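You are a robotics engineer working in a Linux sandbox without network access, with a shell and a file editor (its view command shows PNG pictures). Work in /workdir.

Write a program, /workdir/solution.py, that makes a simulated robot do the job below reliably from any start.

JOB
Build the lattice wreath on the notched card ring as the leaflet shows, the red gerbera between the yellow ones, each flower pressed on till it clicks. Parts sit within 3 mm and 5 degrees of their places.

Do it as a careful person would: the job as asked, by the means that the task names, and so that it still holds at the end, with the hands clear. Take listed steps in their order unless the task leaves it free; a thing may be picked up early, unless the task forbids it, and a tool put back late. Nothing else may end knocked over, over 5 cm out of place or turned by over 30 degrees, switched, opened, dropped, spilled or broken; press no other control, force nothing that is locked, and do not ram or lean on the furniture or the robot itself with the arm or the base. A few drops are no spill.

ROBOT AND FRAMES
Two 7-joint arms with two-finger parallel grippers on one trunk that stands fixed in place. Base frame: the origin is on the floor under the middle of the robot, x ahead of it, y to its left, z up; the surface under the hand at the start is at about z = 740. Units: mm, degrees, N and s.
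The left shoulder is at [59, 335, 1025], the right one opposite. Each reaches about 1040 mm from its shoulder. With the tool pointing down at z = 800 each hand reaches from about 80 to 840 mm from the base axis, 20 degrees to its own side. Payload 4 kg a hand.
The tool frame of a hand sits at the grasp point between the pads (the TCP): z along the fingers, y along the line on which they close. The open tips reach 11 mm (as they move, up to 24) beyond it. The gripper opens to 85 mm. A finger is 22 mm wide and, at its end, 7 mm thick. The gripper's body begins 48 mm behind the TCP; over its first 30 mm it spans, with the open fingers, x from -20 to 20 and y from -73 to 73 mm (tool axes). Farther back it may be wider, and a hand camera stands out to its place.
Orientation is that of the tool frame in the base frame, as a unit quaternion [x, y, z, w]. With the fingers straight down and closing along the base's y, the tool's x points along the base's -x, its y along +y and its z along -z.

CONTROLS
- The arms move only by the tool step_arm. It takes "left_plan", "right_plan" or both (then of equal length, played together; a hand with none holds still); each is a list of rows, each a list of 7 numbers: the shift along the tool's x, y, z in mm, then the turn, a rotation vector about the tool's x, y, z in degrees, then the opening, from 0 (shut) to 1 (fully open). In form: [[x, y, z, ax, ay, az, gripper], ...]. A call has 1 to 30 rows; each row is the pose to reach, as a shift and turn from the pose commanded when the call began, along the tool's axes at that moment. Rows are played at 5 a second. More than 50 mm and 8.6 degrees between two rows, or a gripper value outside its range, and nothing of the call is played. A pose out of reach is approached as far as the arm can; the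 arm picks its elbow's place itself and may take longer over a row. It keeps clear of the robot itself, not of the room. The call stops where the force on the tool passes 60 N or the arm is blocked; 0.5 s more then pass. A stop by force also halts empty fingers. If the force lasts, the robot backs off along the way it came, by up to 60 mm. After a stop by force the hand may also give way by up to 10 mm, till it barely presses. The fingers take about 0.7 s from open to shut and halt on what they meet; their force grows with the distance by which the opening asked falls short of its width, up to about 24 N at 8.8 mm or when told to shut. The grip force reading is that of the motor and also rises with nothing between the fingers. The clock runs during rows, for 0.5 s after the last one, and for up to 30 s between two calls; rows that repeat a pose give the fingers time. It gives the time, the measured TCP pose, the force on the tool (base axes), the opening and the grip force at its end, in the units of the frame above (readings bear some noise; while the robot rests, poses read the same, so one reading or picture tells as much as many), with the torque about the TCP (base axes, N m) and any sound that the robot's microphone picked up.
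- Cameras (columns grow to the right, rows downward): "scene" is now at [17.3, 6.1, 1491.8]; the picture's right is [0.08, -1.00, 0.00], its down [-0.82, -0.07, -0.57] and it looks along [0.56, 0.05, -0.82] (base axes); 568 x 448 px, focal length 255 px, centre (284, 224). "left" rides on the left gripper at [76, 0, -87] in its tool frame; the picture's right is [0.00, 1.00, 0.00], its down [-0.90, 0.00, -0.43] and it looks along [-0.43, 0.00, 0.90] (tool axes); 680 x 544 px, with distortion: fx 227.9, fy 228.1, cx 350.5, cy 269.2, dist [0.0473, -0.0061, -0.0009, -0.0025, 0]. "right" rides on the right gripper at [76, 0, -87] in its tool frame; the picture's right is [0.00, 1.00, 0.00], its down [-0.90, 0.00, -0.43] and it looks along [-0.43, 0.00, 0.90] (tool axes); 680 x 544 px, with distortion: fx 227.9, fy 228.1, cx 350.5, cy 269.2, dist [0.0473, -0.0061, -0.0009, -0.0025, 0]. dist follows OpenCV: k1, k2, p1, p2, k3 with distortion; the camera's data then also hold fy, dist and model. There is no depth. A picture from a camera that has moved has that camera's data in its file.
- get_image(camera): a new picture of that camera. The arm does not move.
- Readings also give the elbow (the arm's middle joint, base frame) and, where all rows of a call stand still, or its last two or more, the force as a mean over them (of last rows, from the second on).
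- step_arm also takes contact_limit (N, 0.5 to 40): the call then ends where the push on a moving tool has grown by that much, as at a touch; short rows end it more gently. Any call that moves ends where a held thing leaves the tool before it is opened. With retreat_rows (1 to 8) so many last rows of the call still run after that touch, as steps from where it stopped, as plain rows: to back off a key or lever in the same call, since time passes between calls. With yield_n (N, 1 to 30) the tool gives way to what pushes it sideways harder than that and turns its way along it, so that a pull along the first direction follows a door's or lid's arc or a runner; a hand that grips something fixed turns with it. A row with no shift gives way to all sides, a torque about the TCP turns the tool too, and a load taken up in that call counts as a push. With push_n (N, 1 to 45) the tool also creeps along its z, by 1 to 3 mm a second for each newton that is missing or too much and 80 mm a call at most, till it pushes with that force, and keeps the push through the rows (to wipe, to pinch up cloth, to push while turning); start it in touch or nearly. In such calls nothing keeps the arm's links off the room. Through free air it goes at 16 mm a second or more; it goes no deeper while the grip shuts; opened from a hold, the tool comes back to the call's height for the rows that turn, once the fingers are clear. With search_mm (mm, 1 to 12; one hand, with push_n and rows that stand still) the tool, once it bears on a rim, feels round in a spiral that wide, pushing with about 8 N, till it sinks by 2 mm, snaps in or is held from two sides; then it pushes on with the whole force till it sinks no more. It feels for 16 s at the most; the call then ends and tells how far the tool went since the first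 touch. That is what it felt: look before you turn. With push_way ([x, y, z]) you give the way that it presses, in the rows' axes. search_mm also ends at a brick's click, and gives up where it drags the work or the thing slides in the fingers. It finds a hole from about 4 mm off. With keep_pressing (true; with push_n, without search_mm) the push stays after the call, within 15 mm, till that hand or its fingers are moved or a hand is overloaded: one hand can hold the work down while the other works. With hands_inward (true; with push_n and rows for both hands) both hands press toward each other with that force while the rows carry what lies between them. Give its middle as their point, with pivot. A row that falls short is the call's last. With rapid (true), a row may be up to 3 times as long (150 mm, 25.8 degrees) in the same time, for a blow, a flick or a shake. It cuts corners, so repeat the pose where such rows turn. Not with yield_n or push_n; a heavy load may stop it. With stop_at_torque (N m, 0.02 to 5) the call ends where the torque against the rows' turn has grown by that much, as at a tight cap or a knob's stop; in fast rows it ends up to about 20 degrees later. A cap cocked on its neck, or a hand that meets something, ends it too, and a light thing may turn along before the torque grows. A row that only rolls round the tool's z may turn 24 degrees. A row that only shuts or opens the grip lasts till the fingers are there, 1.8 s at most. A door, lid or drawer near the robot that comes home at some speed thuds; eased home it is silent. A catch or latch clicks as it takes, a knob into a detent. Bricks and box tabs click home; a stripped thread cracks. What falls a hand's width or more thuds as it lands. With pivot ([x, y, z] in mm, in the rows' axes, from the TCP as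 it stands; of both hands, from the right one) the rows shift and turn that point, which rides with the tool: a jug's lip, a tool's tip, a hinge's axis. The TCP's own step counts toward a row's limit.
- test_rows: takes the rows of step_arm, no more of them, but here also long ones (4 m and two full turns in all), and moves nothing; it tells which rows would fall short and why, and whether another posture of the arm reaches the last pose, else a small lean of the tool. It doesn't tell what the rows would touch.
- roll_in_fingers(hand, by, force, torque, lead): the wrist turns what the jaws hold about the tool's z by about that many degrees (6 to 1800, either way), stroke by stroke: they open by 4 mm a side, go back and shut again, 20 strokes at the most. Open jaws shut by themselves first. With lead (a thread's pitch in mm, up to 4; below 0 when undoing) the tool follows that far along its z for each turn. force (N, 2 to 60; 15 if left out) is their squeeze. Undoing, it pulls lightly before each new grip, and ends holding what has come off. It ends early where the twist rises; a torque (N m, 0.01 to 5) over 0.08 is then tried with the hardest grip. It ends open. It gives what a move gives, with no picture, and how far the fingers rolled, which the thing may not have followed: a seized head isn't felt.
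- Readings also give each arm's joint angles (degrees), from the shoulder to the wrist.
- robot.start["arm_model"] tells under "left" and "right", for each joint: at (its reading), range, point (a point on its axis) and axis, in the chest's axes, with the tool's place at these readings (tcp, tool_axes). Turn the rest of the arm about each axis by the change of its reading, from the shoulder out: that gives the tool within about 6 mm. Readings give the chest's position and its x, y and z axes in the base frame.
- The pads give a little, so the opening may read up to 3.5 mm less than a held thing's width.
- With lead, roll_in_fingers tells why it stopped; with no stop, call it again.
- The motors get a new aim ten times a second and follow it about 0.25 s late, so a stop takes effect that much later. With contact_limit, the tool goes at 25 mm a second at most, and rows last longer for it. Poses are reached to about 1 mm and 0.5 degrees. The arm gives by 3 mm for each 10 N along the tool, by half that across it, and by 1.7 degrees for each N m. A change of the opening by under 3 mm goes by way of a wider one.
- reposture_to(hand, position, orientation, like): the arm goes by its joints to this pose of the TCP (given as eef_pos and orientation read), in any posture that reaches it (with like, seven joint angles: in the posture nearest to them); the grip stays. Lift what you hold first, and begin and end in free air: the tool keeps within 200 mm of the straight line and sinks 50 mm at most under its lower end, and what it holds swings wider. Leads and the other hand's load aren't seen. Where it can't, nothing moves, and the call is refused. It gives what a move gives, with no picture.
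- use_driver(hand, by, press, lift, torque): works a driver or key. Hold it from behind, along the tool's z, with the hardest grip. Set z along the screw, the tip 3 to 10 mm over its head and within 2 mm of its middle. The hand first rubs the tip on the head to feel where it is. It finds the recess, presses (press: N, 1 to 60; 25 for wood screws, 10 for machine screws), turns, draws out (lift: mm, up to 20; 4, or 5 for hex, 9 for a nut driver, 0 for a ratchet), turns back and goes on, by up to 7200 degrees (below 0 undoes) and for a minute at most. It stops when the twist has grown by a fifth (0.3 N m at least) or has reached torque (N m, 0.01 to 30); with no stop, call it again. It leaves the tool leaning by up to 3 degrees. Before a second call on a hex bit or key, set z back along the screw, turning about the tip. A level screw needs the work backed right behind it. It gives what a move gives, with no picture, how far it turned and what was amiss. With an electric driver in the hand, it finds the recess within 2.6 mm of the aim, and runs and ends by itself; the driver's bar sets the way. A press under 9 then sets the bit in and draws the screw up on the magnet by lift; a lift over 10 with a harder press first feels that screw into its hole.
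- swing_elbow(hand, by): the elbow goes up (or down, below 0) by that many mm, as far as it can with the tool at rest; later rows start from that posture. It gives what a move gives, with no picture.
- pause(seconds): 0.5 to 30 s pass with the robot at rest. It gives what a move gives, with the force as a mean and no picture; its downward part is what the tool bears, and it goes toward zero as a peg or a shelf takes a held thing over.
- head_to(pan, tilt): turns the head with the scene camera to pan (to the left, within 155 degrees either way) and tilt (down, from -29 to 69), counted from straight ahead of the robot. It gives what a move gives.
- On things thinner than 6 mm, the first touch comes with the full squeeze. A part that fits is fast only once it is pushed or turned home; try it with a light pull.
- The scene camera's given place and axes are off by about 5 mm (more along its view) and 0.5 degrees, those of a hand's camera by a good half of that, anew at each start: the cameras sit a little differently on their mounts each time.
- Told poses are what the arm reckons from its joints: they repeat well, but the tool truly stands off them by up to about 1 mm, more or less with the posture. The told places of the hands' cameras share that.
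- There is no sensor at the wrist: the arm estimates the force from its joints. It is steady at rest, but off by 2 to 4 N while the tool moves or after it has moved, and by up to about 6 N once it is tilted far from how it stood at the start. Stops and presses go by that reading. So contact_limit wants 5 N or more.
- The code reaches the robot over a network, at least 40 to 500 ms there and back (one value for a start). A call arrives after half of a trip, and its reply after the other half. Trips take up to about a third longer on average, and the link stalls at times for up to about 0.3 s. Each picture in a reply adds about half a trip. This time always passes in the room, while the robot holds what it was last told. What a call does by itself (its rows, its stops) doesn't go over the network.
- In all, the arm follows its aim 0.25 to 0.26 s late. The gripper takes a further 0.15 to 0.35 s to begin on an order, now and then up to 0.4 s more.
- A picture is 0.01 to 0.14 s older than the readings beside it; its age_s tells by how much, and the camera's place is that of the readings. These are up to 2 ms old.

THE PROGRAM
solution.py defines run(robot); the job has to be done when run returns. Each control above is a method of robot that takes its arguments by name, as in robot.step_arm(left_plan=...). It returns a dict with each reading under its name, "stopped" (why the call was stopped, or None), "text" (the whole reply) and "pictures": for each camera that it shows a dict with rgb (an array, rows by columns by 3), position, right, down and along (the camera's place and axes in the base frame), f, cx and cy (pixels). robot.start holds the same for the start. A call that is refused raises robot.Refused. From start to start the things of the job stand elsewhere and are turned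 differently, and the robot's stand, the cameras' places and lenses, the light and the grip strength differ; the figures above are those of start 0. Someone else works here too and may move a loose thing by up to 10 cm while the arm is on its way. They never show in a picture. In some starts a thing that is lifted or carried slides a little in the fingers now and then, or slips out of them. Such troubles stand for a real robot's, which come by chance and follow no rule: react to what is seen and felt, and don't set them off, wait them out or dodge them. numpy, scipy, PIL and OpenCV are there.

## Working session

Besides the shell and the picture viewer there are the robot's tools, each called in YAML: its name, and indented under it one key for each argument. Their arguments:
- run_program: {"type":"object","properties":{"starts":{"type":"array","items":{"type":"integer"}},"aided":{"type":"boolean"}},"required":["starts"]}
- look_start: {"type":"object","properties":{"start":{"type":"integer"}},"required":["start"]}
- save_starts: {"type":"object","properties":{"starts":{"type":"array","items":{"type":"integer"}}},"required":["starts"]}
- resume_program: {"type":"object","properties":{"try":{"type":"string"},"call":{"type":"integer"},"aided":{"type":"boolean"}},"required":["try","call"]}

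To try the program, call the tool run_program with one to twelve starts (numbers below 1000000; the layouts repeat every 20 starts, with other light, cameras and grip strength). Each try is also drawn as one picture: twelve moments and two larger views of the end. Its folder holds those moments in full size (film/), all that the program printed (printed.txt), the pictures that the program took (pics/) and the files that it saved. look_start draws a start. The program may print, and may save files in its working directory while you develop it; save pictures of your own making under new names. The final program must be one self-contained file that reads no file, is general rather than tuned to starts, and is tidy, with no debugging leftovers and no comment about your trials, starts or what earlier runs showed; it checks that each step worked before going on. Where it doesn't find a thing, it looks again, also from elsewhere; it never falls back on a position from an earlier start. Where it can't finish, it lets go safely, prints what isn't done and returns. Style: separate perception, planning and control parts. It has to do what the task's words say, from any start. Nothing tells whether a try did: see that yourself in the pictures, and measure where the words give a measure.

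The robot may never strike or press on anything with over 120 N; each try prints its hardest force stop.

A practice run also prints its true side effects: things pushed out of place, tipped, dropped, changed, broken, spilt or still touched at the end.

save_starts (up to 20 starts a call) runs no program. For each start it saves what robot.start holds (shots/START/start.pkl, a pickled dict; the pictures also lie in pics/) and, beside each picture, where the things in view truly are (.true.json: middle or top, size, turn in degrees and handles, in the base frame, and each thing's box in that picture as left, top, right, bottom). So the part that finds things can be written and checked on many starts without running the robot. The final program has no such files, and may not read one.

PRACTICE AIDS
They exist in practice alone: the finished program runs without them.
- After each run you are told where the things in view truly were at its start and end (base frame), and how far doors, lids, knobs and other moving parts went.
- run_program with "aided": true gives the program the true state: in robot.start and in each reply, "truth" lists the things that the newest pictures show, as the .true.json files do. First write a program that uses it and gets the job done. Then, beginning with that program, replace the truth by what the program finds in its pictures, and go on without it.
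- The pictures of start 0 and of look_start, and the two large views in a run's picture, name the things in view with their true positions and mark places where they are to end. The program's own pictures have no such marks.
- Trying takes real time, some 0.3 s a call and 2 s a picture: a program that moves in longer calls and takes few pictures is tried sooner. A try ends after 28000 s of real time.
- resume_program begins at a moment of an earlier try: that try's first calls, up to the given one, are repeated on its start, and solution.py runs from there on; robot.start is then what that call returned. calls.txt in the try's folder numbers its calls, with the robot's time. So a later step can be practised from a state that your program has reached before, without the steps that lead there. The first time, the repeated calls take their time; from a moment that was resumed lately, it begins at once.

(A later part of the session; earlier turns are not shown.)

```bash
cd /workdir; cat src/a_model.py src/b_view.py src/c_ring.py
```

```text
"""Builds the lattice wreath: two layers of sticks, the plait, four ferns, five flowers.

The file has five parts: the model of the kit and the robot, perception, planning,
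control, and the job that ties them together. Units are mm, degrees and newtons.
"""
from dataclasses import dataclass
from functools import cached_property
from itertools import chain

import cv2
import numpy as np
from scipy import ndimage
from scipy.optimize import least_squares, minimize
from scipy.spatial.transform import Rotation

# ======================================================================================
# Model: the kit, the robot and a little geometry
# ======================================================================================

TABLE = 740.0                       # each arm's heights are shifted so that this holds

RING_OUTER, RING_INNER, RING_HEIGHT = 144.0, 116.0, 20.0
NOTCH_PITCH, NOTCH_WIDTH, NOTCH_PLAY = 38.0, 8.3, 1.5
STICK_LENGTH = {"short": 226.0, "long": 264.0}
STICK_RADIUS = 3.5
LAYER_HEIGHT = (8.5, 15.5)          # of the sticks' axes, in the deep and shallow notches

PEG_CIRCLE, PEG_HEIGHT = 130.0, 53.0
PEG_ANGLES = (-8.5, -45.0, -81.5, 116.5, 153.5)
PLAIT_WIDTH, PLAIT_HEIGHT, EYELET_HEIGHT = 33.0, 14.0, 15.0
COLLAR_RADIUS, HOLE_RADIUS, COLLAR_HEIGHT = 8.0, 3.4, 9.0
LEAF_STATIONS = (8, 15, 25, 35, 45, 55, 65, 75, 85, 95, 101)    # from the collar's middle
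LEAF_HALF_WIDTHS = (1.5, 7, 13, 16, 17, 16.5, 14, 10, 6, 2, 0)
LEAF_HEIGHT = 3.0
FLOWER_RADIUS = {"yellow": 27.5, "red": 27.5, "white": 22.0}
PETAL_HEIGHT, FLOWER_SEAT = 19.2, 43.0
LEAFLET_WIDTH, LEAFLET_HEIGHT, LEAFLET_LEAN = 420.0, 250.0, 35.0

# What the leaflet shows, by peg: the fern's turn from the outward direction, the flower.
FERN_TURNS = {0: 100.3, 2: -100.3, 3: -100.3, 4: 100.3}
FLOWER_COLOURS = {0: "yellow", 1: "red", 2: "yellow", 3: "white", 4: "white"}

SIDE = {"left": 1.0, "right": -1.0}
SHOULDER = np.array([59.0, 335.0, 1025.0])
ARM_FOLDED, ARM_SPAN = 285.0, 722.0 # how near to the shoulder, and how far, the wrist gets
WRIST_TO_TCP, FULL_OPENING = 310.0, 85.0
TOOL_DOWN = np.diag([-1.0, 1.0, -1.0])
CAMERA_PLACE = np.array([76.2, 0.0, -86.8])
CAMERA_AXES = np.array([[0, 1, 0], [-0.90278, 0, -0.4301], [-0.4301, 0, 0.90278]]).T
UP = np.array([0.0, 0.0, 1.0])


def unit(vector):
    return vector / (np.linalg.norm(vector, axis=-1, keepdims=True) + 1e-12)


def heading(angle):
    """The level unit vector(s) at this angle from the x axis."""
    angle = np.radians(angle)
    return np.stack([np.cos(angle), np.sin(angle), np.zeros_like(angle)], axis=-1)


def angle_of(vector):
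    return float(np.degrees(np.arctan2(vector[1], vector[0])))


def wrap(angle, period=360.0):
    return (angle + period / 2) % period - period / 2


def turn(vector):
    return Rotation.from_rotvec(np.array(vector, float), degrees=True).as_matrix()


def turn_vector(matrix):
    return Rotation.from_matrix(matrix).as_rotvec(degrees=True)


def swing(a, b):
    """The shortest turn, as a vector, that takes the direction a to b."""
    axis = np.cross(a, b)
    return unit(axis) * np.degrees(np.arctan2(np.linalg.norm(axis), a @ b))


def at_height(point, height):
    """The point above or below this one that lies so high over the table."""
    return np.array([point[0], point[1], TABLE + height])


def level_distance(a, b):
    return np.linalg.norm((np.asarray(a) - b)[..., :2], axis=-1)


def segment_distance(points, a, b):
    """Distance of points from the segment a-b, seen from above."""
    span, offset = (b - a)[:2], (points - a)[..., :2]
    share = np.clip(offset @ span / (span @ span + 1e-9), 0, 1)
    return np.linalg.norm(offset - share[..., None] * span, axis=-1)


def tip_reach(opening):
    """How far the finger tips stand beyond the TCP at this opening."""
    return np.sqrt(57.15 ** 2 - (opening / 2 - 5.5) ** 2) - 32.9


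@dataclass
class Frame:
    """A rigid placement: its origin and its axes, as columns."""
    origin: np.ndarray
    axes: np.ndarray

    @staticmethod
    def level(origin, yaw):
        return Frame(np.array(origin, float), turn(UP * yaw))

    def __call__(self, points):
        return np.asarray(points, float) @ self.axes.T + self.origin

    def __matmul__(self, other):
        return Frame(self(other.origin), self.axes @ other.axes)

    def inverse(self):
        return Frame(-self.origin @ self.axes, self.axes.T)

    def moved(self, shift, rotation=(0, 0, 0)):
        """Shifted, and turned about its own origin, along the outer axes."""
        return Frame(self.origin + shift, turn(rotation) @ self.axes)

    def turned_about(self, pivot, rotation):
        return Frame(pivot + turn(rotation) @ (self.origin - pivot), turn(rotation) @ self.axes)

    @property
    def yaw(self):
        return angle_of(self.axes[:, 0])

    @property
    def tilt(self):
        return float(np.degrees(np.arccos(np.clip(self.axes[2, 2], -1, 1))))


@dataclass(eq=False)
class Part:
    """A piece of the kit and where it is.

    A stick's frame is at its middle, x along it. A fern's is under its collar, x towards
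    the leaf's tip. A flower's is under its hub, and the plait's under its middle.
    """
    kind: str                       # short, long, stick (either), fern, plait, or a colour
    frame: Frame
    length: float = 0.0             # of a stick, as far as it was seen

    @property
    def place(self):
        return self.frame.origin

    @property
    def family(self):
        return family_of(self.kind)

    @property
    def ends(self):
        if self.kind == "fern":
            return self.frame([[0, 0, 0], [LEAF_STATIONS[-1], 0, 0]])
        return self.frame([[-self.length / 2, 0, 0], [self.length / 2, 0, 0]])

    @property
    def middle(self):
        return self.ends.mean(axis=0)

    def is_at(self, other):
        """Whether the two are sightings of the same thing."""
        if self.family != other.family:
            return False
        if self.family != "stick":
            return level_distance(self.middle, other.middle) < 28
        apart = min(segment_distance(self.place, *other.ends),
                    segment_distance(other.place, *self.ends))
        return apart < 12 and abs(wrap(self.frame.yaw - other.frame.yaw, 180)) < 8


def family_of(kind):
    return "stick" if kind in STICK_LENGTH else "flower" if kind in FLOWER_RADIUS else kind


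@dataclass(frozen=True)
class Slot:
    """A pair of notches. Layer 0 runs along the ring's y, layer 1 along its x."""
    layer: int
    index: int

    @property
    def kind(self):
        return "short" if abs(self.index) == 2 else "long"

    @property
    def frame(self):
        yaw = 90.0 * (1 - self.layer)
        across = heading(yaw + 90) * NOTCH_PITCH * self.index
        return Frame.level(across + UP * LAYER_HEIGHT[self.layer], yaw)

    @property
    def free_span(self):
        """Half of the length over which the stick is clear of the ring."""
        return float(np.sqrt(RING_INNER ** 2 - (NOTCH_PITCH * self.index) ** 2))


SLOTS = [Slot(layer, index) for layer in (0, 1) for index in (0, -1, 1, -2, 2)]
PEGS = heading(np.array(PEG_ANGLES)) * PEG_CIRCLE


def stick_between(a, b, whole):
    along = unit(b - a)
    across = unit(np.cross(UP, along))
    length = float(np.linalg.norm(b - a))
    kind = next((name for name, full in STICK_LENGTH.items()
                 if abs(full - length) < 13 and (whole or name == "long")), "stick")
    axes = np.column_stack([along, across, np.cross(along, across)])
    return Part(kind, Frame((a + b) / 2, axes), length)


# ======================================================================================
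# Perception: pictures
# ======================================================================================

def blur(image, sigma):
    return cv2.GaussianBlur(np.asarray(image, np.float32), (0, 0), sigma)


def ramp(values, low, high):
    return np.clip((values - low) / (high - low), 0, 1).astype(np.float32)


def correlate(image, kernel):
    return cv2.filter2D(np.asarray(image, np.float32), -1, kernel.astype(np.float32),
                        borderType=cv2.BORDER_CONSTANT)


def band(inner, outer, scale, extent=None):
    """A kernel that averages over the distances from inner to outer."""
    half = int(np.ceil((extent or outer) * scale)) + 1
    radius = np.hypot(*np.mgrid[-half:half + 1, -half:half + 1])
    kernel = np.clip(outer * scale - radius + 0.5, 0, 1)
    if inner > 0:
        kernel = kernel * np.clip(radius - inner * scale + 0.5, 0, 1)
    return kernel / kernel.sum()


def row_peaks(scores):
    """For each row: where it is highest, to a fraction of a step, and how high."""
    index = scores[:, 1:-1].argmax(axis=1) + 1
    before, top, after = (scores[np.arange(len(scores)), index + k] for k in (-1, 0, 1))
    fraction = np.clip((before - after) / (2 * (before - 2 * top + after) - 1e-9), -1, 1)
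    return index + fraction, np.where(top >= np.maximum(before, after), top, 0.0)


class Grid:
    """Evenly spaced points on a frame's x-y plane: rows along x, columns along y."""

    def __init__(self, frame, half_x, half_y, scale):
        self.frame, self.scale = frame, scale
        self.x, self.y = (np.arange(-int(half * scale), int(half * scale) + 1) / scale
                          for half in (half_x, half_y))
        self.points = (frame.origin + self.x[:, None, None] * frame.axes[:, 0]
                       + self.y[None, :, None] * frame.axes[:, 1])

    def within(self, reach):
        """The cells that are no farther from the middle than this, along x and along y."""
        return np.hypot(self.x[:, None] / (reach[0] + 1), self.y / (reach[1] + 1)) < 1

    def peak(self, score):
        """The point with the highest score, and that score."""
        inner = score[1:-1, 1:-1]
        i, j = np.unravel_index(inner.argmax(), inner.shape)
        (di, dj), _ = row_peaks(np.array([score[i:i + 3, j + 1], score[i + 1, j:j + 3]]))
        point = self.frame([self.x[i] + di / self.scale, self.y[j] + dj / self.scale, 0])
        return point, float(inner[i, j])

    def peaks(self, score, least, apart):
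        """The cells with the locally highest scores, best first."""
        size = 2 * int(apart * self.scale) + 1
        tops = (score >= ndimage.maximum_filter(score, size)) & (score > least)
        return sorted(map(tuple, np.argwhere(tops)), key=lambda cell: -score[cell])


class View:
    """A picture with its camera. Colours are taken relative to the table's green."""

    def __init__(self, picture, mount=np.zeros(6), height_error=0.0, opening=None):
        self.rgb = np.asarray(picture["rgb"])
        self.focal = np.array([picture["f"], picture.get("fy", picture["f"])], float)
        self.middle = np.array([picture["cx"], picture["cy"]], float) - 0.5
        self.distortion = np.array(picture.get("dist", np.zeros(5)), float)
        self.opening = opening
        axes = np.column_stack([picture["right"], picture["down"], picture["along"]])
        self.told = Frame(picture["position"] - UP * height_error, turn(turn_vector(axes)))
        self.tool = self.told @ Frame(CAMERA_PLACE, CAMERA_AXES).inverse()
        self.camera = self.mounted(mount)

    def mounted(self, mount):
        """The camera's frame if it is so far off its nominal seat."""
        return self.told @ Frame(mount[:3], turn(mount[3:]))

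    def project(self, points, camera=None):
        camera = camera or self.camera
        local = (points - camera.origin) @ camera.axes
        depth = np.maximum(local[..., 2], 1e-3)
        x, y = np.clip(local[..., 0] / depth, -2, 2), np.clip(local[..., 1] / depth, -2, 2)
        k1, k2, p1, p2, k3 = self.distortion
        r2 = x * x + y * y
        gain = 1 + r2 * (k1 + r2 * (k2 + r2 * k3))
        bent = [x * gain + 2 * p1 * x * y + p2 * (r2 + 2 * x * x),
                y * gain + 2 * p2 * x * y + p1 * (r2 + 2 * y * y)]
        return np.stack(bent, axis=-1) * self.focal + self.middle

    @staticmethod
    def read(image, pixels):
        return cv2.remap(image, pixels.astype(np.float32), None, cv2.INTER_LINEAR)

    def sample(self, points, *images):
        """The images' values at a two-dimensional array of points in space."""
        pixels = self.project(points)
        values = [self.read(image, pixels) for image in images]
        return values if len(values) > 1 else values[0]

    def footprint(self, height, scale):
        """A level grid over what the picture shows well enough."""
        drop = self.camera.origin[2] - TABLE
        ahead = self.camera.origin + self.camera.axes[:, 2] * drop
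        half = min(1.5 * drop, 750.0)
        return Grid(Frame.level(at_height(ahead, height), 0), half, half, scale)

    @cached_property
    def clear(self):
        """One where the picture shows the room, zero on the gripper and the border."""
        mask = np.zeros(self.rgb.shape[:2], np.float32)
        mask[2:-2, 2:-2] = 1
        if self.opening is None:
            return mask
        half, tip = self.opening / 2, tip_reach(self.opening)
        boxes = [(12.5, half - 0.5, half + 9, tip - 40, tip + 1),
                 (11, half + 5, half + 17, tip - 45, tip - 3),
                 (17, half - 0.5, half + 30, tip - 52, tip - 36),
                 (22, half * 0.6 - 1, half + 38, tip - 75, tip - 46),
                 (25, 0, 110, -90, -46)]
        for side in (-1, 1):
            for x, y0, y1, z0, z1 in boxes:
                corners = [[a, side * b, c] for a in (-x, x) for b in (y0, y1) for c in (z0, z1)]
                pixels = self.project(self.tool(corners)).round().astype(np.int32)
                cv2.fillConvexPoly(mask, cv2.convexHull(pixels), 0)
        return mask

    @cached_property
    def smooth(self):
        return blur(self.rgb, 0.6)

    @cached_property
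    def table_colour(self):
        some = self.smooth[::3, ::3][self.clear[::3, ::3] > 0]
        red, green, blue = np.log(some + 8).T
        table = ((green > red + 0.015) & (green > blue + 0.05) & (green < blue + 0.36)
                 & (green > 4.2) & (green < 5.55))
        return np.median(some[table] if table.sum() > 50 else some, axis=0)

    @cached_property
    def relative(self):
        """The logarithm of each colour channel over that of the table."""
        return np.log((self.smooth + 8) / (self.table_colour + 8))

    @cached_property
    def warm(self):
        """Red over green: high on card, wood, brass and petals."""
        return (self.relative[..., 0] - self.relative[..., 1]) * self.clear

    @cached_property
    def rich(self):
        """Green over blue: high on what is yellow or leaf green, below zero on white."""
        return (self.relative[..., 1] - self.relative[..., 2]) * self.clear

    @cached_property
    def bright(self):
        return self.smooth[..., 0] * 0.7 + self.smooth[..., 1] * 0.3

    @cached_property
    def straw(self):
        """About zero on the table and one on a stick, on its lit side as on its shaded one."""
        weights = np.array([2, 0, -1], np.float32)
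        table = self.table_colour @ weights
        return (self.smooth @ weights - table) / np.clip(350 - table, 90, 1.6 * table) * self.clear

    @cached_property
    def leafy(self):
        """Near one on the ferns."""
        red, green = self.smooth[..., 0], self.smooth[..., 1]
        return (ramp(self.rich - 1.2 * self.warm, 0.06, 0.18) * ramp(green - red, 4, 12)
                * ramp(self.warm - 0.2 * np.minimum(self.rich, 0.3), 0.07, 0.02))

    @cached_property
    def woven(self):
        """Near one on the plait, which is brown and has a grain in all directions."""
        down, right = np.gradient(self.relative[..., 0])
        xx, yy, xy = (blur(a * b, 1.2) for a, b in ((down, down), (right, right), (down, right)))
        grain = np.sqrt(np.maximum((xx + yy) / 2 - np.hypot((xx - yy) / 2, xy), 0))
        return blur(ramp(grain, 0.015, 0.05) * ramp(self.warm, 0.1, 0.2)
                    * ramp(self.rich - self.warm, 0.08, -0.02), 1.5)

    @cached_property
    def bare(self):
        """Near one on the bare table."""
        return ramp(np.hypot(1.3 * self.warm, self.rich), 0.17, 0.11) * self.clear


def triangulate(views, points):
    """The point nearest to the sight lines through these points, and their miss."""
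    across = [np.eye(3) - np.outer(ray, ray)
              for ray in (unit(p - view.camera.origin) for view, p in zip(views, points))]
    point = np.linalg.solve(sum(across), sum(m @ p for m, p in zip(across, points)))
    return point, max(np.linalg.norm(m @ (point - p)) for m, p in zip(across, points))


def resting_point(view, point, height):
    """A triangulated point, put at this height if it is about there: it then lies flat."""
    return seen_at(view, point, height) if point[2] < TABLE + height + 4 else point


def seen_at(view, point, height):
    """Where the sight line through a point is so high over the table."""
    eye = view.camera.origin
    return eye + (point - eye) * (TABLE + height - eye[2]) / (point[2] - eye[2])


# ======================================================================================
# Perception: the leaflet, the ring, the lattice in it, and the hand cameras' seats
# ======================================================================================

@dataclass
class Edges:
    """Model points, each with a line in the picture on which it was found."""
    points: np.ndarray
    pixels: np.ndarray
    normals: np.ndarray
    glare: np.ndarray               # one where a bright face may look too large
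    expected: int

    def __add__(self, other):
        arrays = ("points", "pixels", "normals", "glare")
        return Edges(*(np.concatenate([getattr(self, a), getattr(other, a)]) for a in arrays),
                     self.expected + other.expected)

    def misses(self, view, frame, spread, camera=None):
        offsets = view.project(frame(self.points), camera) - self.pixels
        return (offsets * self.normals).sum(axis=1) + spread * self.glare


def find_hoops(view):
    """The middles of the ring-sized hoops in view, the clearest first."""
    grid = view.footprint(RING_HEIGHT - 4, 0.33)
    warm, bare, clear = view.sample(grid.points, view.warm, view.bare, view.clear)
    solid = ramp(warm, 0.04, 0.11)

    def share(image, inner, outer):
        kernel = band(inner, outer, grid.scale)
        return correlate(image, kernel) / np.maximum(correlate(clear, kernel), 0.4)

    score = (share(solid, RING_INNER + 3, RING_OUTER - 3) - 1
             + 0.5 * share(bare, 75, RING_INNER - 8)
             + 0.5 * share(bare, RING_OUTER + 5, RING_OUTER + 20))
    return [at_height(grid.points[cell], 0) for cell in grid.peaks(score, 0.42, 100)]


def spot_ring(view):
    """About where the bare ring is, or None. Unlike the plait, it is smooth."""
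    circles = heading(np.arange(0, 360.0)) * np.arange(123, 138.0, 2)[:, None, None]
    for middle in find_hoops(view):
        bright, seen = view.sample(at_height(middle, RING_HEIGHT - 4) + circles,
                                   view.bright, view.clear)
        grain = np.abs(np.log((bright + 8) / (np.roll(bright, 2, axis=1) + 8)))
        if np.percentile(grain[seen > 0.5], 40) < 0.028:
            return Frame.level(middle, 0)
    return None


def spot_leaflet(view):
    """The middle of the leaflet's lower edge, x pointing behind it, or None."""
    grid = view.footprint(0, 0.2)
    bare = view.sample(grid.points, view.bare)
    x, y = np.mgrid[-55:56, -55:56] / grid.scale

    def best_at(yaw):
        c, s, _ = heading(yaw)
        behind, beside = x * c + y * s, np.abs(y * c - x * s) - LEAFLET_WIDTH / 2
        table = [(np.abs(behind + 15) < 15) & (beside < 0),
                 (np.abs(behind - 15) < 15) & (np.abs(beside - 20) < 20)]
        paper = [(np.abs(behind - 25) < 25) & (beside < 0) & (beside > -w) for w in (40, np.inf)]
        kernel = sum(a / a.sum() - b / b.sum() for a, b in zip(table, paper)) / 2
        point, score = grid.peak(correlate(bare, kernel))
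        return Frame.level(point, yaw), score

    leaflet, score = max(map(best_at, np.arange(-30, 31, 2.0)), key=lambda found: found[1])
    return leaflet if score > 0.6 else None


def ring_outline(filled):
    """Points on the edges of the ring's top face, with normals that lead off the face."""
    points, normals = [], []
    outward = heading(np.arange(1, 360, 2.0))
    for radius, sign in ((RING_OUTER, 1), (RING_INNER, -1)):
        to_notch = np.abs(np.abs(outward[:, :2, None]) * radius - NOTCH_PITCH * np.arange(3))
        whole = to_notch.min(axis=(1, 2)) > 6.5
        points += list(outward[whole] * radius)
        normals += list(outward[whole] * sign)
    for slot in SLOTS:
        if slot in filled:
            continue
        frame, end = slot.frame, STICK_LENGTH[slot.kind] / 2 + NOTCH_PLAY
        for way in (-1, 1):
            for side in (-1, 1):
                for along in np.arange(slot.free_span + 6, end - 2, 2.5):
                    points.append(frame([way * along, side * NOTCH_WIDTH / 2, 0]))
                    normals.append(-side * frame.axes[:, 1])
                points.append(frame([way * end, side, 0]))
                normals.append(-way * frame.axes[:, 0])
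    return np.array(points) * [1, 1, 0] + UP * RING_HEIGHT, np.array(normals)


def picture_normals(view, points, normals):
    """Pixels of points on level lines, and the lines' normals in the picture."""
    pixels = view.project(points)
    along = unit(view.project(points + np.cross(normals, UP)) - pixels)
    across = view.project(points + normals) - pixels
    return pixels, unit(across - along * (across * along).sum(axis=1, keepdims=True))


def match_outline(view, ring, filled, reach):
    """Looks for the top face's edges within so many pixels of where they should be."""
    points, normals = ring_outline(filled)
    pixels, across = picture_normals(view, ring(points), normals @ ring.axes.T)
    steps = np.arange(-reach - 1, reach + 1.01, 0.5)
    lines = pixels[:, None] + across[:, None] * steps[:, None]
    values = view.read(view.bright, lines)
    seen = view.read(view.clear, lines).min(axis=1) > 0.99
    index, drop = row_peaks(values[:, :-3] - values[:, 3:])
    pixels = pixels + across * (steps[0] + 0.5 * (index + 1.5))[:, None]
    found = seen & (drop > 6)
    return Edges(points[found], pixels[found], across[found], np.ones(found.sum()), seen.sum())


def stick_middles(view, points, along, reach):
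    """Looks sideways from each point for a stick: its middle, if found, and if in sight."""
    across = unit(np.cross(along, points - view.camera.origin))
    steps = np.arange(-reach - 5.5, reach + 5.51, 0.5)
    straw, clear = view.sample(points[:, None] + across[:, None] * steps[:, None],
                               view.straw, view.clear)
    rise = straw[:, 6:] - straw[:, :-6]
    up, down = np.maximum(rise[:, :-14], 0), np.maximum(-rise[:, 14:], 0)
    index, contrast = row_peaks(2 * up * down / (up + down + 1e-6))
    middles = points + across * (steps[0] + 0.5 * (index + 10))[:, None]
    seen = clear.min(axis=1) > 0.99
    return middles, seen & (contrast > max(0.15, 0.55 * np.percentile(contrast * seen, 94))), seen


def match_lattice(view, ring, filled, reach):
    """Looks for the laid sticks within so many mm of where they should be."""
    rows = [(slot.frame, np.arange(8 - slot.free_span, slot.free_span - 8, 5)) for slot in filled]
    points = np.concatenate([f.origin + np.outer(x, f.axes[:, 0]) for f, x in rows])
    along = np.concatenate([np.tile(f.axes[:, 0], (len(x), 1)) for f, x in rows]) @ ring.axes.T
    middles, found, seen = stick_middles(view, ring(points), along, reach)
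    pixels, across = picture_normals(view, middles, np.cross(UP, along))
    return Edges(points[found], pixels[found], across[found], np.zeros(found.sum()), seen.sum())


def fit_ring(view, ring, filled=(), covered=False, slack=1.0):
    """Refines the ring's frame on its edges and its sticks; None if they aren't there.

    Slack is how far, in mm, the camera's own place may be off.
    """
    change = np.zeros(7)
    stiffness = np.array([0.01, 0.01, 3 / slack, 20 / slack, 20 / slack, 0.05, 3])
    for reach in (6, 3, 2):
        frame = ring.moved(change[:3], change[3:6])
        edges = match_lattice(view, frame, filled, reach) if filled else None
        if not covered:
            outline = match_outline(view, frame, filled, reach)
            edges = edges + outline if edges else outline
        if len(edges.points) < 40:
            return None

        def misses(x):
            return edges.misses(view, ring.moved(x[:3], x[3:6]), x[6])

        change = least_squares(lambda x: np.r_[misses(x), x * stiffness], change,
                               loss="soft_l1", f_scale=0.3, max_nfev=25).x
    if (np.abs(misses(change)) < 0.8).sum() < max(35, 0.42 * edges.expected):
        return None
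    return ring.moved(change[:3], change[3:6]), edges


def best_ring_yaw(view, middle, near, filled):
    """The turn, within 45 degrees of near, at which the notches or the sticks show."""
    def evidence(yaw):
        ring, total = Frame.level(middle, yaw), 0.0
        for slot in filled or SLOTS:
            if filled:
                along, lift, image = np.arange(-80.0, 81, 8), 0.0, view.straw
            else:
                along = np.outer([-1, 1], slot.free_span + np.arange(4, 16, 2)).ravel()
                lift, image = RING_HEIGHT - LAYER_HEIGHT[slot.layer], -view.bright
            local = [[[x, y, lift] for x in along] for y in (-10, 0, 10)]
            values, clear = view.sample((ring @ slot.frame)(local), image, view.clear)
            total += ((values[1] - values[::2].max(axis=0)) * clear.min(axis=0)).sum()
        return total
    return max(near + np.arange(-45, 45, 1.5), key=evidence)


def locate_ring(view, guess, filled=(), covered=False, slack=1.0, search=False):
    """The ring's frame and edges in this view, looked for afresh if it has moved."""
    fit = None if search else fit_ring(view, guess, filled, covered, slack)
    if fit and level_distance(fit[0].origin, guess.origin) < 3:
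        return fit
    for middle in find_hoops(view):
        if level_distance(middle, guess.origin) < 150:
            yaw = best_ring_yaw(view, middle, guess.yaw, filled)
            return fit_ring(view, Frame.level(middle, yaw), filled, covered, slack) or fit
    return fit


def turn_to_pegs(views, ring):
    """The notches repeat every quarter turn; the pegs tell which quarter is meant."""
    def evidence(frame):
        total = 0.0
        for view in views:
            for foot in frame(PEGS):
                shaft = foot + np.outer(np.arange(PEG_HEIGHT - 12, PEG_HEIGHT, 2), UP)
                across = unit(np.cross(UP, foot - view.camera.origin))
                lines = shaft + across * np.array([-5, 0, 5])[:, None, None]
                warm, clear = view.sample(lines, view.warm, view.clear)
                total += (np.maximum(warm[1] - warm[::2].max(axis=0), 0) * clear.min(axis=0)).sum()
        return total
    return max((Frame.level(ring.origin, ring.yaw + 90 * k) for k in range(4)), key=evidence)


def calibrate_mount(views, guess):
    """How a hand's camera sits, from views of the empty ring: (mount, ring) or None."""
    fits = [(view, locate_ring(view, guess, slack=30, search=True)) for view in views]
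    fits = [(view, *fit) for view, fit in fits if fit]
    if len(fits) < max(4, len(views) - 1):
        return None
    first = Frame.level(at_height(fits[0][1].origin, 0), fits[0][1].yaw)
    arm_stiffness = np.array([1.2, 1.2, 1.2, 6, 6, 6, 1])

    def ring_of(x):
        return first.moved([x[6], x[7], 0], UP * x[8])

    def residuals(x):
        own = x[9:].reshape(-1, 7)
        parts = [x[:6] * [0.15, 0.15, 0.15, 1.5, 1.5, 1.5], (own * arm_stiffness).ravel()]
        for (view, _, edges), error in zip(fits, own):
            camera = view.mounted(x[:6]).moved(error[:3], error[3:6])
            misses = edges.misses(view, ring_of(x), error[6], camera)
            parts.append(misses / (1 + (misses / 0.4) ** 2) ** 0.25)
        return np.concatenate(parts)

    x = least_squares(residuals, np.zeros(9 + 7 * len(fits)), method="lm", ftol=1e-5).x
    if np.abs(x[9:].reshape(-1, 7)[:, :3]).max() > 2.0:
        return None
    return x[:6], ring_of(x)


def stick_is_seated(view, ring, slot):
    """Seen from the side, a stick that rides on a notch's rim is off its line."""
    frame = ring @ slot.frame
    along = np.arange(10 - slot.free_span, slot.free_span - 10, 3)
    points = frame.origin + np.outer(along, frame.axes[:, 0])
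    middles, found, seen = stick_middles(view, points, frame.axes[:, 0], 4)
    if found.sum() < max(12, 0.4 * seen.sum()):
        return False
    across = unit(np.cross(frame.axes[:, 0], frame.origin - view.camera.origin))
    line, _ = robust_line(along[found], (middles - points)[found] @ across)
    half = STICK_LENGTH[slot.kind] / 2
    return bool(np.abs(np.polyval(line, [-half, half])).max() < 2.0)


def robust_line(x, y, tolerance=0.8):
    """The straight line that most of the points lie on, and which of them do."""
    i, j = np.triu_indices(len(x), max(1, len(x) // 4))
    slope = (y[j] - y[i]) / (x[j] - x[i])
    misses = np.abs(y - y[i, None] - slope[:, None] * (x - x[i, None]))
    on_line = misses[np.minimum(misses, tolerance).sum(axis=1).argmin()] < tolerance
    return np.polyfit(x[on_line], y[on_line], 1), on_line
```

```bash
cd /workdir; cat src/d_parts.py
```

```text
# ======================================================================================
# Perception: sticks
# ======================================================================================

def ridge_lines(view):
    """Rough straight runs of stick-wide, straw-coloured ridge, as pairs of end points."""
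    grid = view.footprint(10, 0.8)
    straw = blur(view.sample(grid.points, view.straw), 1.8)
    xx, yy, xy = (cv2.Sobel(straw, -1, *order) / 4 for order in ((0, 2), (2, 0), (1, 1)))
    spread = np.hypot((xx - yy) / 2, xy)
    strength = spread - (xx + yy) / 2 - np.abs(spread + (xx + yy) / 2)
    slope = np.hypot(*np.gradient(straw))
    crest = (strength > 0.012) & (slope < 0.9 * strength) & (straw > 0.15)
    points = grid.points[crest]
    directions = np.degrees(np.arctan2(2 * xy, xx - yy))[crest] / 2
    angles = (directions.round().astype(int)[:, None] + np.arange(-6, 7)) % 180
    offsets = ((points - grid.frame.origin)[:, None] * heading(angles + 90.0)).sum(axis=2)
    votes = angles * 1000 + (offsets / 3 + 500).astype(int)
    unused, lines = np.ones(len(points), bool), []
    while unused.any() and len(lines) < 30:
        counts = np.bincount(votes[unused].ravel())
        if counts.max() < 45:
            break
        voters = members = unused & (votes == counts.argmax()).any(axis=1)
        for _ in range(3):
            middle = points[members].mean(axis=0)
            along = np.linalg.svd(points[members] - middle, full_matrices=False)[2][0]
            members = voters | (unused & (np.abs((points - middle) @ np.cross(UP, along)) < 3)
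                                & (np.abs(wrap(directions - angle_of(along), 180)) < 15))
        unused = unused & ~members
        stations = np.sort((points[members] - middle) @ along)
        runs = np.split(stations, np.flatnonzero(np.diff(stations) > 6) + 1)
        stations = np.concatenate([run for run in runs if np.ptp(run) > 10] or [stations[:1]])
        for run in np.split(stations, np.flatnonzero(np.diff(stations) > 100) + 1):
            if np.ptp(run) > 70:
                lines.append((middle + along * run[0], middle + along * run[-1]))
    return lines


@dataclass
class Trace:
    """A stick as one view shows it; its height is only assumed."""
    ends: np.ndarray
    whole: bool                     # neither end is out of sight
    yellowness: float               # over one for a stick, about a half for the rack


def end_overhang(view, end, along):
    """By how much a stick's round end seems to stand out when it is seen at a slant."""
    ray = unit(end - view.camera.origin)
    return 0.93 * STICK_RADIUS * abs(ray @ along) / np.linalg.norm(np.cross(ray, along))


def apparent_widths(view, middles, across):
    """How wide a stick looks at these points; a bar of the rack behind it adds to that."""
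    straw = view.sample(middles[:, None] + across * np.arange(-8, 8.1, 0.5)[:, None], view.straw)
    return 0.5 * ramp(straw / np.maximum(straw.max(axis=1, keepdims=True), 0.1), 0.3, 0.6).sum(axis=1)


def trace_stick(view, a, b, reach=4.0):
    """Follows the stick that lies about from a to b, to its ends."""
    middle, along, half = (a + b) / 2, unit(b - a), np.linalg.norm(b - a) / 2
    stations = np.arange(-half - 30, half + 30, 2.5)
    for span in (reach, 2.5):
        points = middle + np.outer(stations, along)
        middles, found, _ = stick_middles(view, points, along, span)
        if found.sum() < 12:
            return None
        across = unit(np.cross(along, middle - view.camera.origin))
        widths = apparent_widths(view, middles, across)
        found &= widths < np.sort(widths[found])[11] + 1.2
        (slope, shift), on_line = robust_line(stations[found], (middles - points)[found] @ across)
        middle, along = middle + across * shift, unit(along + across * slope)
    strip = Grid(Frame(middle, np.column_stack([along, across, UP])), half + 170, 7.5, 2)
    straw, *others = view.sample(strip.points, view.straw, view.warm, view.rich, view.leafy,
                                 view.clear)
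    core, warm, rich, leafy, clear = (values[:, np.abs(strip.y) <= 2].mean(axis=1)
                                      for values in (straw, *others))
    contrast = core - straw[:, np.abs(strip.y) >= 6].min(axis=1)
    sure = np.searchsorted(strip.x, stations[found][on_line])
    solid = core > np.median(core[sure] - 0.5 * contrast[sure])
    hidden = ndimage.binary_dilation((clear < 0.99) | (leafy > 0.3), iterations=8)
    runs, _ = ndimage.label(solid | hidden | (warm > np.median(warm[sure])))
    run = np.flatnonzero(solid & (contrast > 0.4 * np.median(contrast[sure]))
                         & (runs == np.bincount(runs[sure]).argmax()))
    if len(run) < 80:
        return None
    ends = [end + way * along * end_overhang(view, end, along)
            for end, way in zip(middle + np.outer(strip.x[run[[0, -1]]], along), (1, -1))]
    whole = all(clear[max(0, i - 6):i + 7].min() > 0.99 for i in run[[0, -1]])
    return Trace(np.array(ends), whole, float(rich[run].mean() / max(warm[run].mean(), 0.01)))


def find_sticks(view):
    sticks = []
    for a, b in ridge_lines(view):
        trace = trace_stick(view, a, b)
        if not trace:
            continue
        stick = stick_between(*(seen_at(view, end, 10) for end in trace.ends), trace.whole)
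        if stick.kind == "stick" and trace.yellowness < 0.8:
            continue
        around = view.sample(Grid(stick.frame, stick.length / 2, 25, 0.5).points, view.bare)
        if stick.length > 120 and around.mean() > 0.15 and not any(map(stick.is_at, sticks)):
            sticks.append(stick)
    return sticks


def measure_stick(above, aside, guess):
    """A stick's pose, from a view from over it and one from the side."""
    trace = trace_stick(above, *guess.ends, reach=11)
    if not trace:
        return None
    best_score, best = 0.0, None
    shares = np.linspace(0, 1, 80)[:, None]
    heights = np.arange(2.0, 40, 1.5)
    low, high = (np.array([seen_at(above, end, h) for h in heights]) for end in trace.ends)
    across = unit(np.cross(UP, high[0] - low[0])) * 6
    for start in low:
        lines = start + shares * (high - start)[:, None]
        on, left, right = (aside.sample(lines + k * across, aside.straw) for k in (0, 1, -1))
        scores = (np.maximum(on - np.maximum(left, right), 0) ** 2).mean(axis=1)
        if scores.max() > best_score:
            best_score, best = scores.max(), (start, high[scores.argmax()])
    second = best and trace_stick(aside, *best, reach=3)
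    if not second:
        return None
    normal = np.cross(*(second.ends - aside.camera.origin))
    rays = trace.ends - above.camera.origin
    depths = (aside.camera.origin - above.camera.origin) @ normal / (rays @ normal)
    stick = stick_between(*(above.camera.origin + rays * depths[:, None]), trace.whole)
    return stick if stick.length > 120 and stick.ends[:, 2].min() > TABLE - 3 else None


def covered_points(view, stick):
    """The points of a stick at which something lies on it."""
    strip = Grid(stick.frame, stick.length / 2 + 8, 1.5, 1)
    straw, leafy, clear = (values.mean(axis=1) for values in
                           view.sample(strip.points, view.straw, view.leafy, view.clear))
    inside = np.abs(strip.x) < stick.length / 2 - 3
    missing = (straw < 0.4 * np.median(straw)) & (clear > 0.99)
    cut_short = stick.length < STICK_LENGTH.get(stick.kind, np.inf) - 4
    return strip.points[missing & (inside | (cut_short & (leafy > 0.5))), 1]


def held_stick_end(view, stick):
    """How far from the stick's assumed middle its end under the camera is, or None.

    The end has to show against the table.
    """
    along = stick.frame.axes[:, 0]
    across = unit(np.cross(along, stick.place - view.camera.origin))
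    strip = Grid(Frame(stick.place + along * 110, np.column_stack([along, across, UP])), 60, 7, 4)
    straw, clear = view.sample(strip.points, view.straw, view.clear)
    profile = (straw[:, np.abs(strip.y) <= 2].mean(axis=1)
               - straw[:, np.abs(strip.y) >= 5.5].mean(axis=1))
    seen = clear.min(axis=1) > 0.99
    level = np.percentile(profile * seen, 85)
    end = np.cumsum(seen * ((profile > 0.45 * level) - 0.45)).argmax()
    if level < 0.15 or not 20 < end < len(profile) - 20 or not seen[end + 8]:
        return None
    window = profile[end - 16:end + 17]
    index, _ = row_peaks((window[:-5] - window[5:])[None])
    reach = 110 + strip.x[end] + (index[0] - 13.5) / strip.scale
    return float(reach - end_overhang(view, stick.place + along * reach, along))


# ======================================================================================
# Perception: ferns
# ======================================================================================

def fern_outline_distance(x, y):
    """About how far outside a fern's outline a point of its own plane lies."""
    half_width = np.interp(x, LEAF_STATIONS, LEAF_HALF_WIDTHS)
    beyond = np.maximum(np.maximum(LEAF_STATIONS[0] - x, x - LEAF_STATIONS[-1]), 0)
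    return np.minimum(np.abs(y) - half_width + beyond, np.hypot(x, y) - COLLAR_RADIUS - 1)


def find_ferns(view):
    grid = view.footprint(5, 0.4)
    leafy, warm, rich, bare, clear = view.sample(
        grid.points, blur(view.leafy, 1), view.warm, view.rich, view.bare, view.clear)
    collar_green = correlate(leafy * np.clip(rich - 1.2 * warm, 0, 1), band(0, 8, grid.scale))
    x, y = np.mgrid[-44:45, -44:45] / grid.scale
    distance = [fern_outline_distance(x * c + y * s, y * c - x * s)
                for c, s, _ in heading(np.arange(0, 360, 6.0))]
    scores = np.array([correlate(leafy, (d < 0) / (d < 0).sum()
                                 - (np.abs(d - 5) < 4) / (np.abs(d - 5) < 4).sum())
                       for d in distance])
    on_table = correlate(bare, band(0, 45, grid.scale)) > 0.2 * clear
    score = (scores.max(axis=0) + 0.6 * collar_green) * (scores.max(axis=0) > 0.25) * on_table
    ferns = []
    for i, j in grid.peaks(score, 0.62, 8):
        fern = Part("fern", Frame.level(at_height(grid.points[i, j], 0),
                                        6.0 * scores[:, i, j].argmax()))
        tip_in_sight = view.sample(fern.frame([[[105, 0, 5]]]), view.clear).all()
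        if (tip_in_sight or score[i, j] > 0.95) and not any(
                fern.is_at(other) or segment_distance(fern.place, *other.ends) < 15
                for other in ferns):
            ferns.append(fern)
    return ferns


def rim_strength(image, radius, scale):
    """How much the image rises outward across each quarter of a circle round each cell."""
    kernel = band(radius, radius + 1.5, scale) - band(radius - 1.5, radius, scale, radius + 1.5)
    half = len(kernel) // 2
    x, y = np.mgrid[-half:half + 1, -half:half + 1]
    shares = [np.maximum(way, 0) ** 2 / np.maximum(x * x + y * y, 1) for way in (x, y, -x, -y)]
    return np.array([correlate(image, 4 * kernel * share) for share in shares])


def find_collar(view, top, reach):
    """The middle of a collar's top face, near this frame and in its plane, and a score."""
    grid = Grid(top, reach[0] + 11, reach[1] + 11, 3)
    warm, rich, green, clear = view.sample(grid.points, view.warm, view.rich,
                                           view.relative[..., 1].copy(), view.clear)
    collar_green = np.clip(rich - 1.5 * warm, 0, 1) * ramp(warm, 0.05, -0.02)
    face = correlate(collar_green, band(0, COLLAR_RADIUS, 3))
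    rim = rim_strength(collar_green, COLLAR_RADIUS, 3).mean(axis=0)
    hole = np.maximum(*(rim_strength(image, HOLE_RADIUS, 3) for image in (green, collar_green)))
    hole = np.clip(hole, 0, 1).prod(axis=0) ** 0.25
    return grid.peak(np.sqrt(np.maximum(face + rim, 0) * hole) * clear * grid.within(reach))


def fit_leaf(views, fern, free_pitch):
    """Turns a fern about its collar till its leaf matches the views; (frame, score)."""
    x, y = np.meshgrid(np.arange(14.0, 108), np.arange(-26.0, 27), indexing="ij")
    distance = fern_outline_distance(x, y)
    inside, outside = (distance < 0) & (distance > -7), (distance > 0) & (distance < 7)
    weights = inside / inside.sum() - outside / outside.sum()
    points = np.stack([x, y, np.full_like(x, LEAF_HEIGHT - COLLAR_HEIGHT)], axis=-1)
    top = Frame(fern(UP * COLLAR_HEIGHT), fern.axes)

    def posed(angles):
        return top @ Frame(np.zeros(3), turn(UP * angles[0]) @ turn([0, angles[1], 0]))

    def score(angles):
        return np.mean([(view.sample(posed(angles)(points), view.leafy) * weights).sum()
                        for view in views])

    pitches = np.arange(-24, 25, 6.0) if free_pitch else [0.0]
    yaw, pitch = max(((a, b) for a in np.arange(-24, 25, 3.0) for b in pitches), key=score)
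    if free_pitch:
        yaw, pitch = max(((yaw + a, pitch + b) for a in (-2, -1, 0, 1, 2)
                          for b in np.arange(-4.5, 5, 1.5)), key=score)
    best = max(((yaw + a, pitch) for a in np.arange(-2, 2.1, 0.25)), key=score)
    return posed(best) @ Frame.level(-UP * COLLAR_HEIGHT, 0), float(score(best))


def measure_fern(above, aside, guess):
    """A fern's pose, from a view from over it and one from the side."""
    top = Frame.level(at_height(guess.place, COLLAR_HEIGHT), guess.frame.yaw)
    first, score = find_collar(above, top, (14, 14))
    if score < 0.15:
        return None
    second, score = find_collar(aside, Frame.level(seen_at(above, first, 22), 0), (20, 20))
    top, miss = triangulate([above, aside], [first, second])
    if score < 0.12 or miss > 1.5 or top[2] < TABLE + 4:
        return None
    top = resting_point(above, top, COLLAR_HEIGHT)
    level = Frame.level(top - UP * COLLAR_HEIGHT, guess.frame.yaw)
    frame, score = fit_leaf([above, aside], level, True)
    return Part("fern", frame) if score > 0.2 else None


# ======================================================================================
# Perception: flowers
# ======================================================================================

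def petal_map(view, colour):
    """Near one on petals of this colour."""
    if colour == "red":
        return ramp(view.warm - np.maximum(view.rich, 0), 0.45, 0.7)
    if colour == "white":
        return (ramp(view.warm - view.rich, 0.11, 0.19) * ramp(view.rich, 0.03, -0.03)
                * ramp(view.warm, 0.34, 0.27))
    red, green, blue = np.moveaxis(view.smooth, 2, 0)
    washed_out = ramp(green, 240, 250) * ramp(green - blue, 35, 55)
    return (np.maximum(ramp(view.rich - 0.8 * view.warm, 0.06, 0.2), washed_out)
            * ramp(red - green, -12, -4))


def find_flowers(view):
    grid = view.footprint(PETAL_HEIGHT, 0.6)
    bare, heart = view.sample(grid.points, view.bare, ramp(view.rich - 0.8 * view.warm, 0.06, 0.2))
    flowers = []
    for colour, radius in FLOWER_RADIUS.items():
        petals = view.sample(grid.points, petal_map(view, colour))
        around = band(radius + 3, radius + 12, grid.scale)
        score = correlate(petals, band(10, radius - 3, grid.scale)) - correlate(petals, around)
        score *= correlate(bare, around) > 0.15
        if colour != "red":
            score *= correlate(heart, band(0, 8 if colour == "white" else 20, grid.scale)) > 0.3
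        flowers += [Part(colour, Frame.level(at_height(grid.points[cell], 0), 0))
                    for cell in grid.peaks(score, 0.53, 30)]
    return flowers


def flower_middle(view, colour, petals_frame, reach):
    """The middle of a flower's ring of petals, near this frame and in its plane."""
    radius = FLOWER_RADIUS[colour]
    grid = Grid(petals_frame, reach[0] + radius + 6, reach[1] + radius + 6, 2)
    petals, clear = view.sample(grid.points, petal_map(view, colour), view.clear)
    rim = band(radius - 8, radius - 2, 2, radius + 4) - band(radius - 2, radius + 4, 2)
    return grid.peak(correlate(petals * clear, rim) * grid.within(reach))


def measure_flower(above, aside, guess):
    """A flower's pose, from a view from over it and one from the side."""
    petals = Frame.level(at_height(guess.place, PETAL_HEIGHT), 0)
    (first, score), (second, other) = (flower_middle(view, guess.kind, petals, (18, 18))
                                       for view in (above, aside))
    middle, miss = triangulate([above, aside], [first, second])
    if min(score, other) < 0.35 or miss > 2:
        return None
    middle = resting_point(above, middle, PETAL_HEIGHT)
    return Part(guess.kind, Frame.level(middle - UP * PETAL_HEIGHT, 0))


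def measure_held(view, part, height_known):
    """The frame of the fern or flower between this camera's fingers, or None."""
    height = COLLAR_HEIGHT if part.kind == "fern" else PETAL_HEIGHT
    top = Frame(part.frame(UP * height), part.frame.axes)
    middle, score = (find_collar(view, top, (10, 1)) if part.kind == "fern"
                     else flower_middle(view, part.kind, top, (12, 1)))
    if not height_known:
        ray = unit(middle - view.camera.origin)
        middle = middle + ray * ((top.origin - middle) @ ray)
    frame = part.frame.moved(middle - top.origin)
    if part.kind == "fern" and frame.axes[:, 0] @ view.tool.axes[:, 0] > 0:
        turned, match = fit_leaf([view], frame, False)
        frame = turned if match > 0.15 else frame
    return frame if score > (0.1 if part.kind == "fern" else 0.25) else None


# ======================================================================================
# Perception: the plait
# ======================================================================================

def eyelet_score(view, grid):
    """High at the middle of a smooth washer with a sharp hole and a sharp rim."""
    colours = view.sample(grid.points, view.relative)
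    slopes = [np.gradient(blur(image, 0.5 * grid.scale), 1 / grid.scale)
              for image in (colours[..., 1], 2 * (colours[..., 1] - colours[..., 2]))]
    xx, yy, xy = (sum(s[a] * s[b] for s in slopes) for a, b in ((0, 0), (1, 1), (0, 1)))
    damping = xx + yy + 0.06 ** 2
    rims = band(2.8, 4.2, grid.scale, 9) + band(7.3, 8.7, grid.scale, 9)
    half = len(rims) // 2
    x, y = np.mgrid[-half:half + 1, -half:half + 1]
    twice = 2 * np.arctan2(y, x)
    roundness = (correlate((xx - yy) / damping, rims * np.cos(twice))
                 + correlate(2 * xy / damping, rims * np.sin(twice))) / 2
    return roundness * (view.sample(grid.points, view.clear) > 0.99)


def find_eyelets(view, plait, reach, least=0.42):
    """The eyelets that show near where they should be, as (place in the plait, point)."""
    found = []
    for local in PEGS + UP * EYELET_HEIGHT:
        grid = Grid(Frame(plait(local), plait.axes), reach + 11, reach + 11, 2)
        point, score = grid.peak(eyelet_score(view, grid) * grid.within((reach, reach)))
        if score > least:
            found.append((local, point))
    return found


def spot_plait(view):
    """About where the plait is, or None."""
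    grid = view.footprint(PLAIT_HEIGHT, 0.25)
    woven = view.sample(grid.points, view.woven)
    on_rim, around = (correlate(woven, band(inner, inner + 28, grid.scale))
                      for inner in (RING_INNER, RING_OUTER + 15))
    middle, score = grid.peak(on_rim - around)
    return Frame.level(at_height(middle, 0), 0) if score > 0.35 else None


def fit_woven_rim(views, guess):
    """The place and tilt of the plait's rim, which may lie on other things."""
    radii = PEG_CIRCLE + np.array([-13, -8, 8, 13, -25, -20, 20, 25.0])
    circles = heading(np.arange(0, 360, 2.0)) * radii[:, None, None] + UP * PLAIT_HEIGHT / 2

    def posed(x):
        return guess.moved(x[:3], [x[3] / 2, x[4] / 2, 0])

    def mismatch(x):
        samples = (view.sample(posed(x)(circles), view.woven, view.clear) for view in views)
        return sum(((woven[4:] - woven[:4]) * clear.min(axis=0)).mean() for woven, clear in samples)

    simplex = np.vstack([np.zeros(5), 15 * np.eye(5)])
    fits = [minimize(mismatch, start, method="Nelder-Mead",
                     options=dict(initial_simplex=simplex + start, xatol=0.3, fatol=0.01))
            for start in np.outer((0, 25, 50), np.eye(5)[2])]
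    return posed(min(fits, key=lambda fit: fit.fun).x)


def turn_to_eyelets(views, rim):
    """The rim's frame, turned till the pattern of the eyelets matches."""
    grid = Grid(rim @ Frame.level(UP * EYELET_HEIGHT, 0), 155, 155, 1.5)
    score = np.mean([ndimage.maximum_filter(eyelet_score(view, grid), 13) for view in views], axis=0)
    yaws = np.arange(0, 360, 1.0)
    cells = (heading(yaws[:, None] + PEG_ANGLES) * PEG_CIRCLE - grid.x[0]) * grid.scale
    cells = cells.round().astype(int)
    support = np.maximum(score[cells[..., 0], cells[..., 1]] - 0.3, 0).sum(axis=1)
    support = ndimage.uniform_filter1d(support, 3, mode="wrap")
    return rim @ Frame.level([0, 0, 0], yaws[support.argmax()])


def measure_plait(views, guess):
    """The plait's frame, from two views, or None."""
    plait = turn_to_eyelets(views, fit_woven_rim(views, guess))
    sightings = [(local, view.camera.origin, point)
                 for view in views for local, point in find_eyelets(view, plait, 6, least=0.33)]
    while len(sightings) >= 4:
        fitted, misses = fit_plait(sightings, plait, plait.origin, [0.05] * 3 + [0.2, 0.2, 0.01])
        if misses.max() < 1.5:
            lies_flat = fitted(PEGS)[:, 2].max() < TABLE + 4
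            return Frame.level(at_height(fitted.origin, 0), fitted.yaw) if lies_flat else fitted
        del sightings[misses.argmax()]
    return None


def fit_plait(sightings, plait, pivot, stiffness):
    """Moves the plait's frame till its eyelets lie on the sight lines.

    A sighting is (place in the plait, the camera's place, a point on the sight line).
    The stiffness holds back each of three shifts and three turns about the pivot.
    Gives the frame and the misses.
    """
    local, eyes, points = (np.array(column) for column in zip(*sightings))
    rays = unit(points - eyes)

    def posed(x):
        return plait.turned_about(pivot, x[3:]).moved(x[:3])

    def misses(x):
        return np.cross(posed(x)(local) - eyes, rays)

    x = least_squares(lambda x: np.r_[misses(x).ravel(), x * stiffness], np.zeros(6)).x
    return posed(x), np.linalg.norm(misses(x), axis=1)
```

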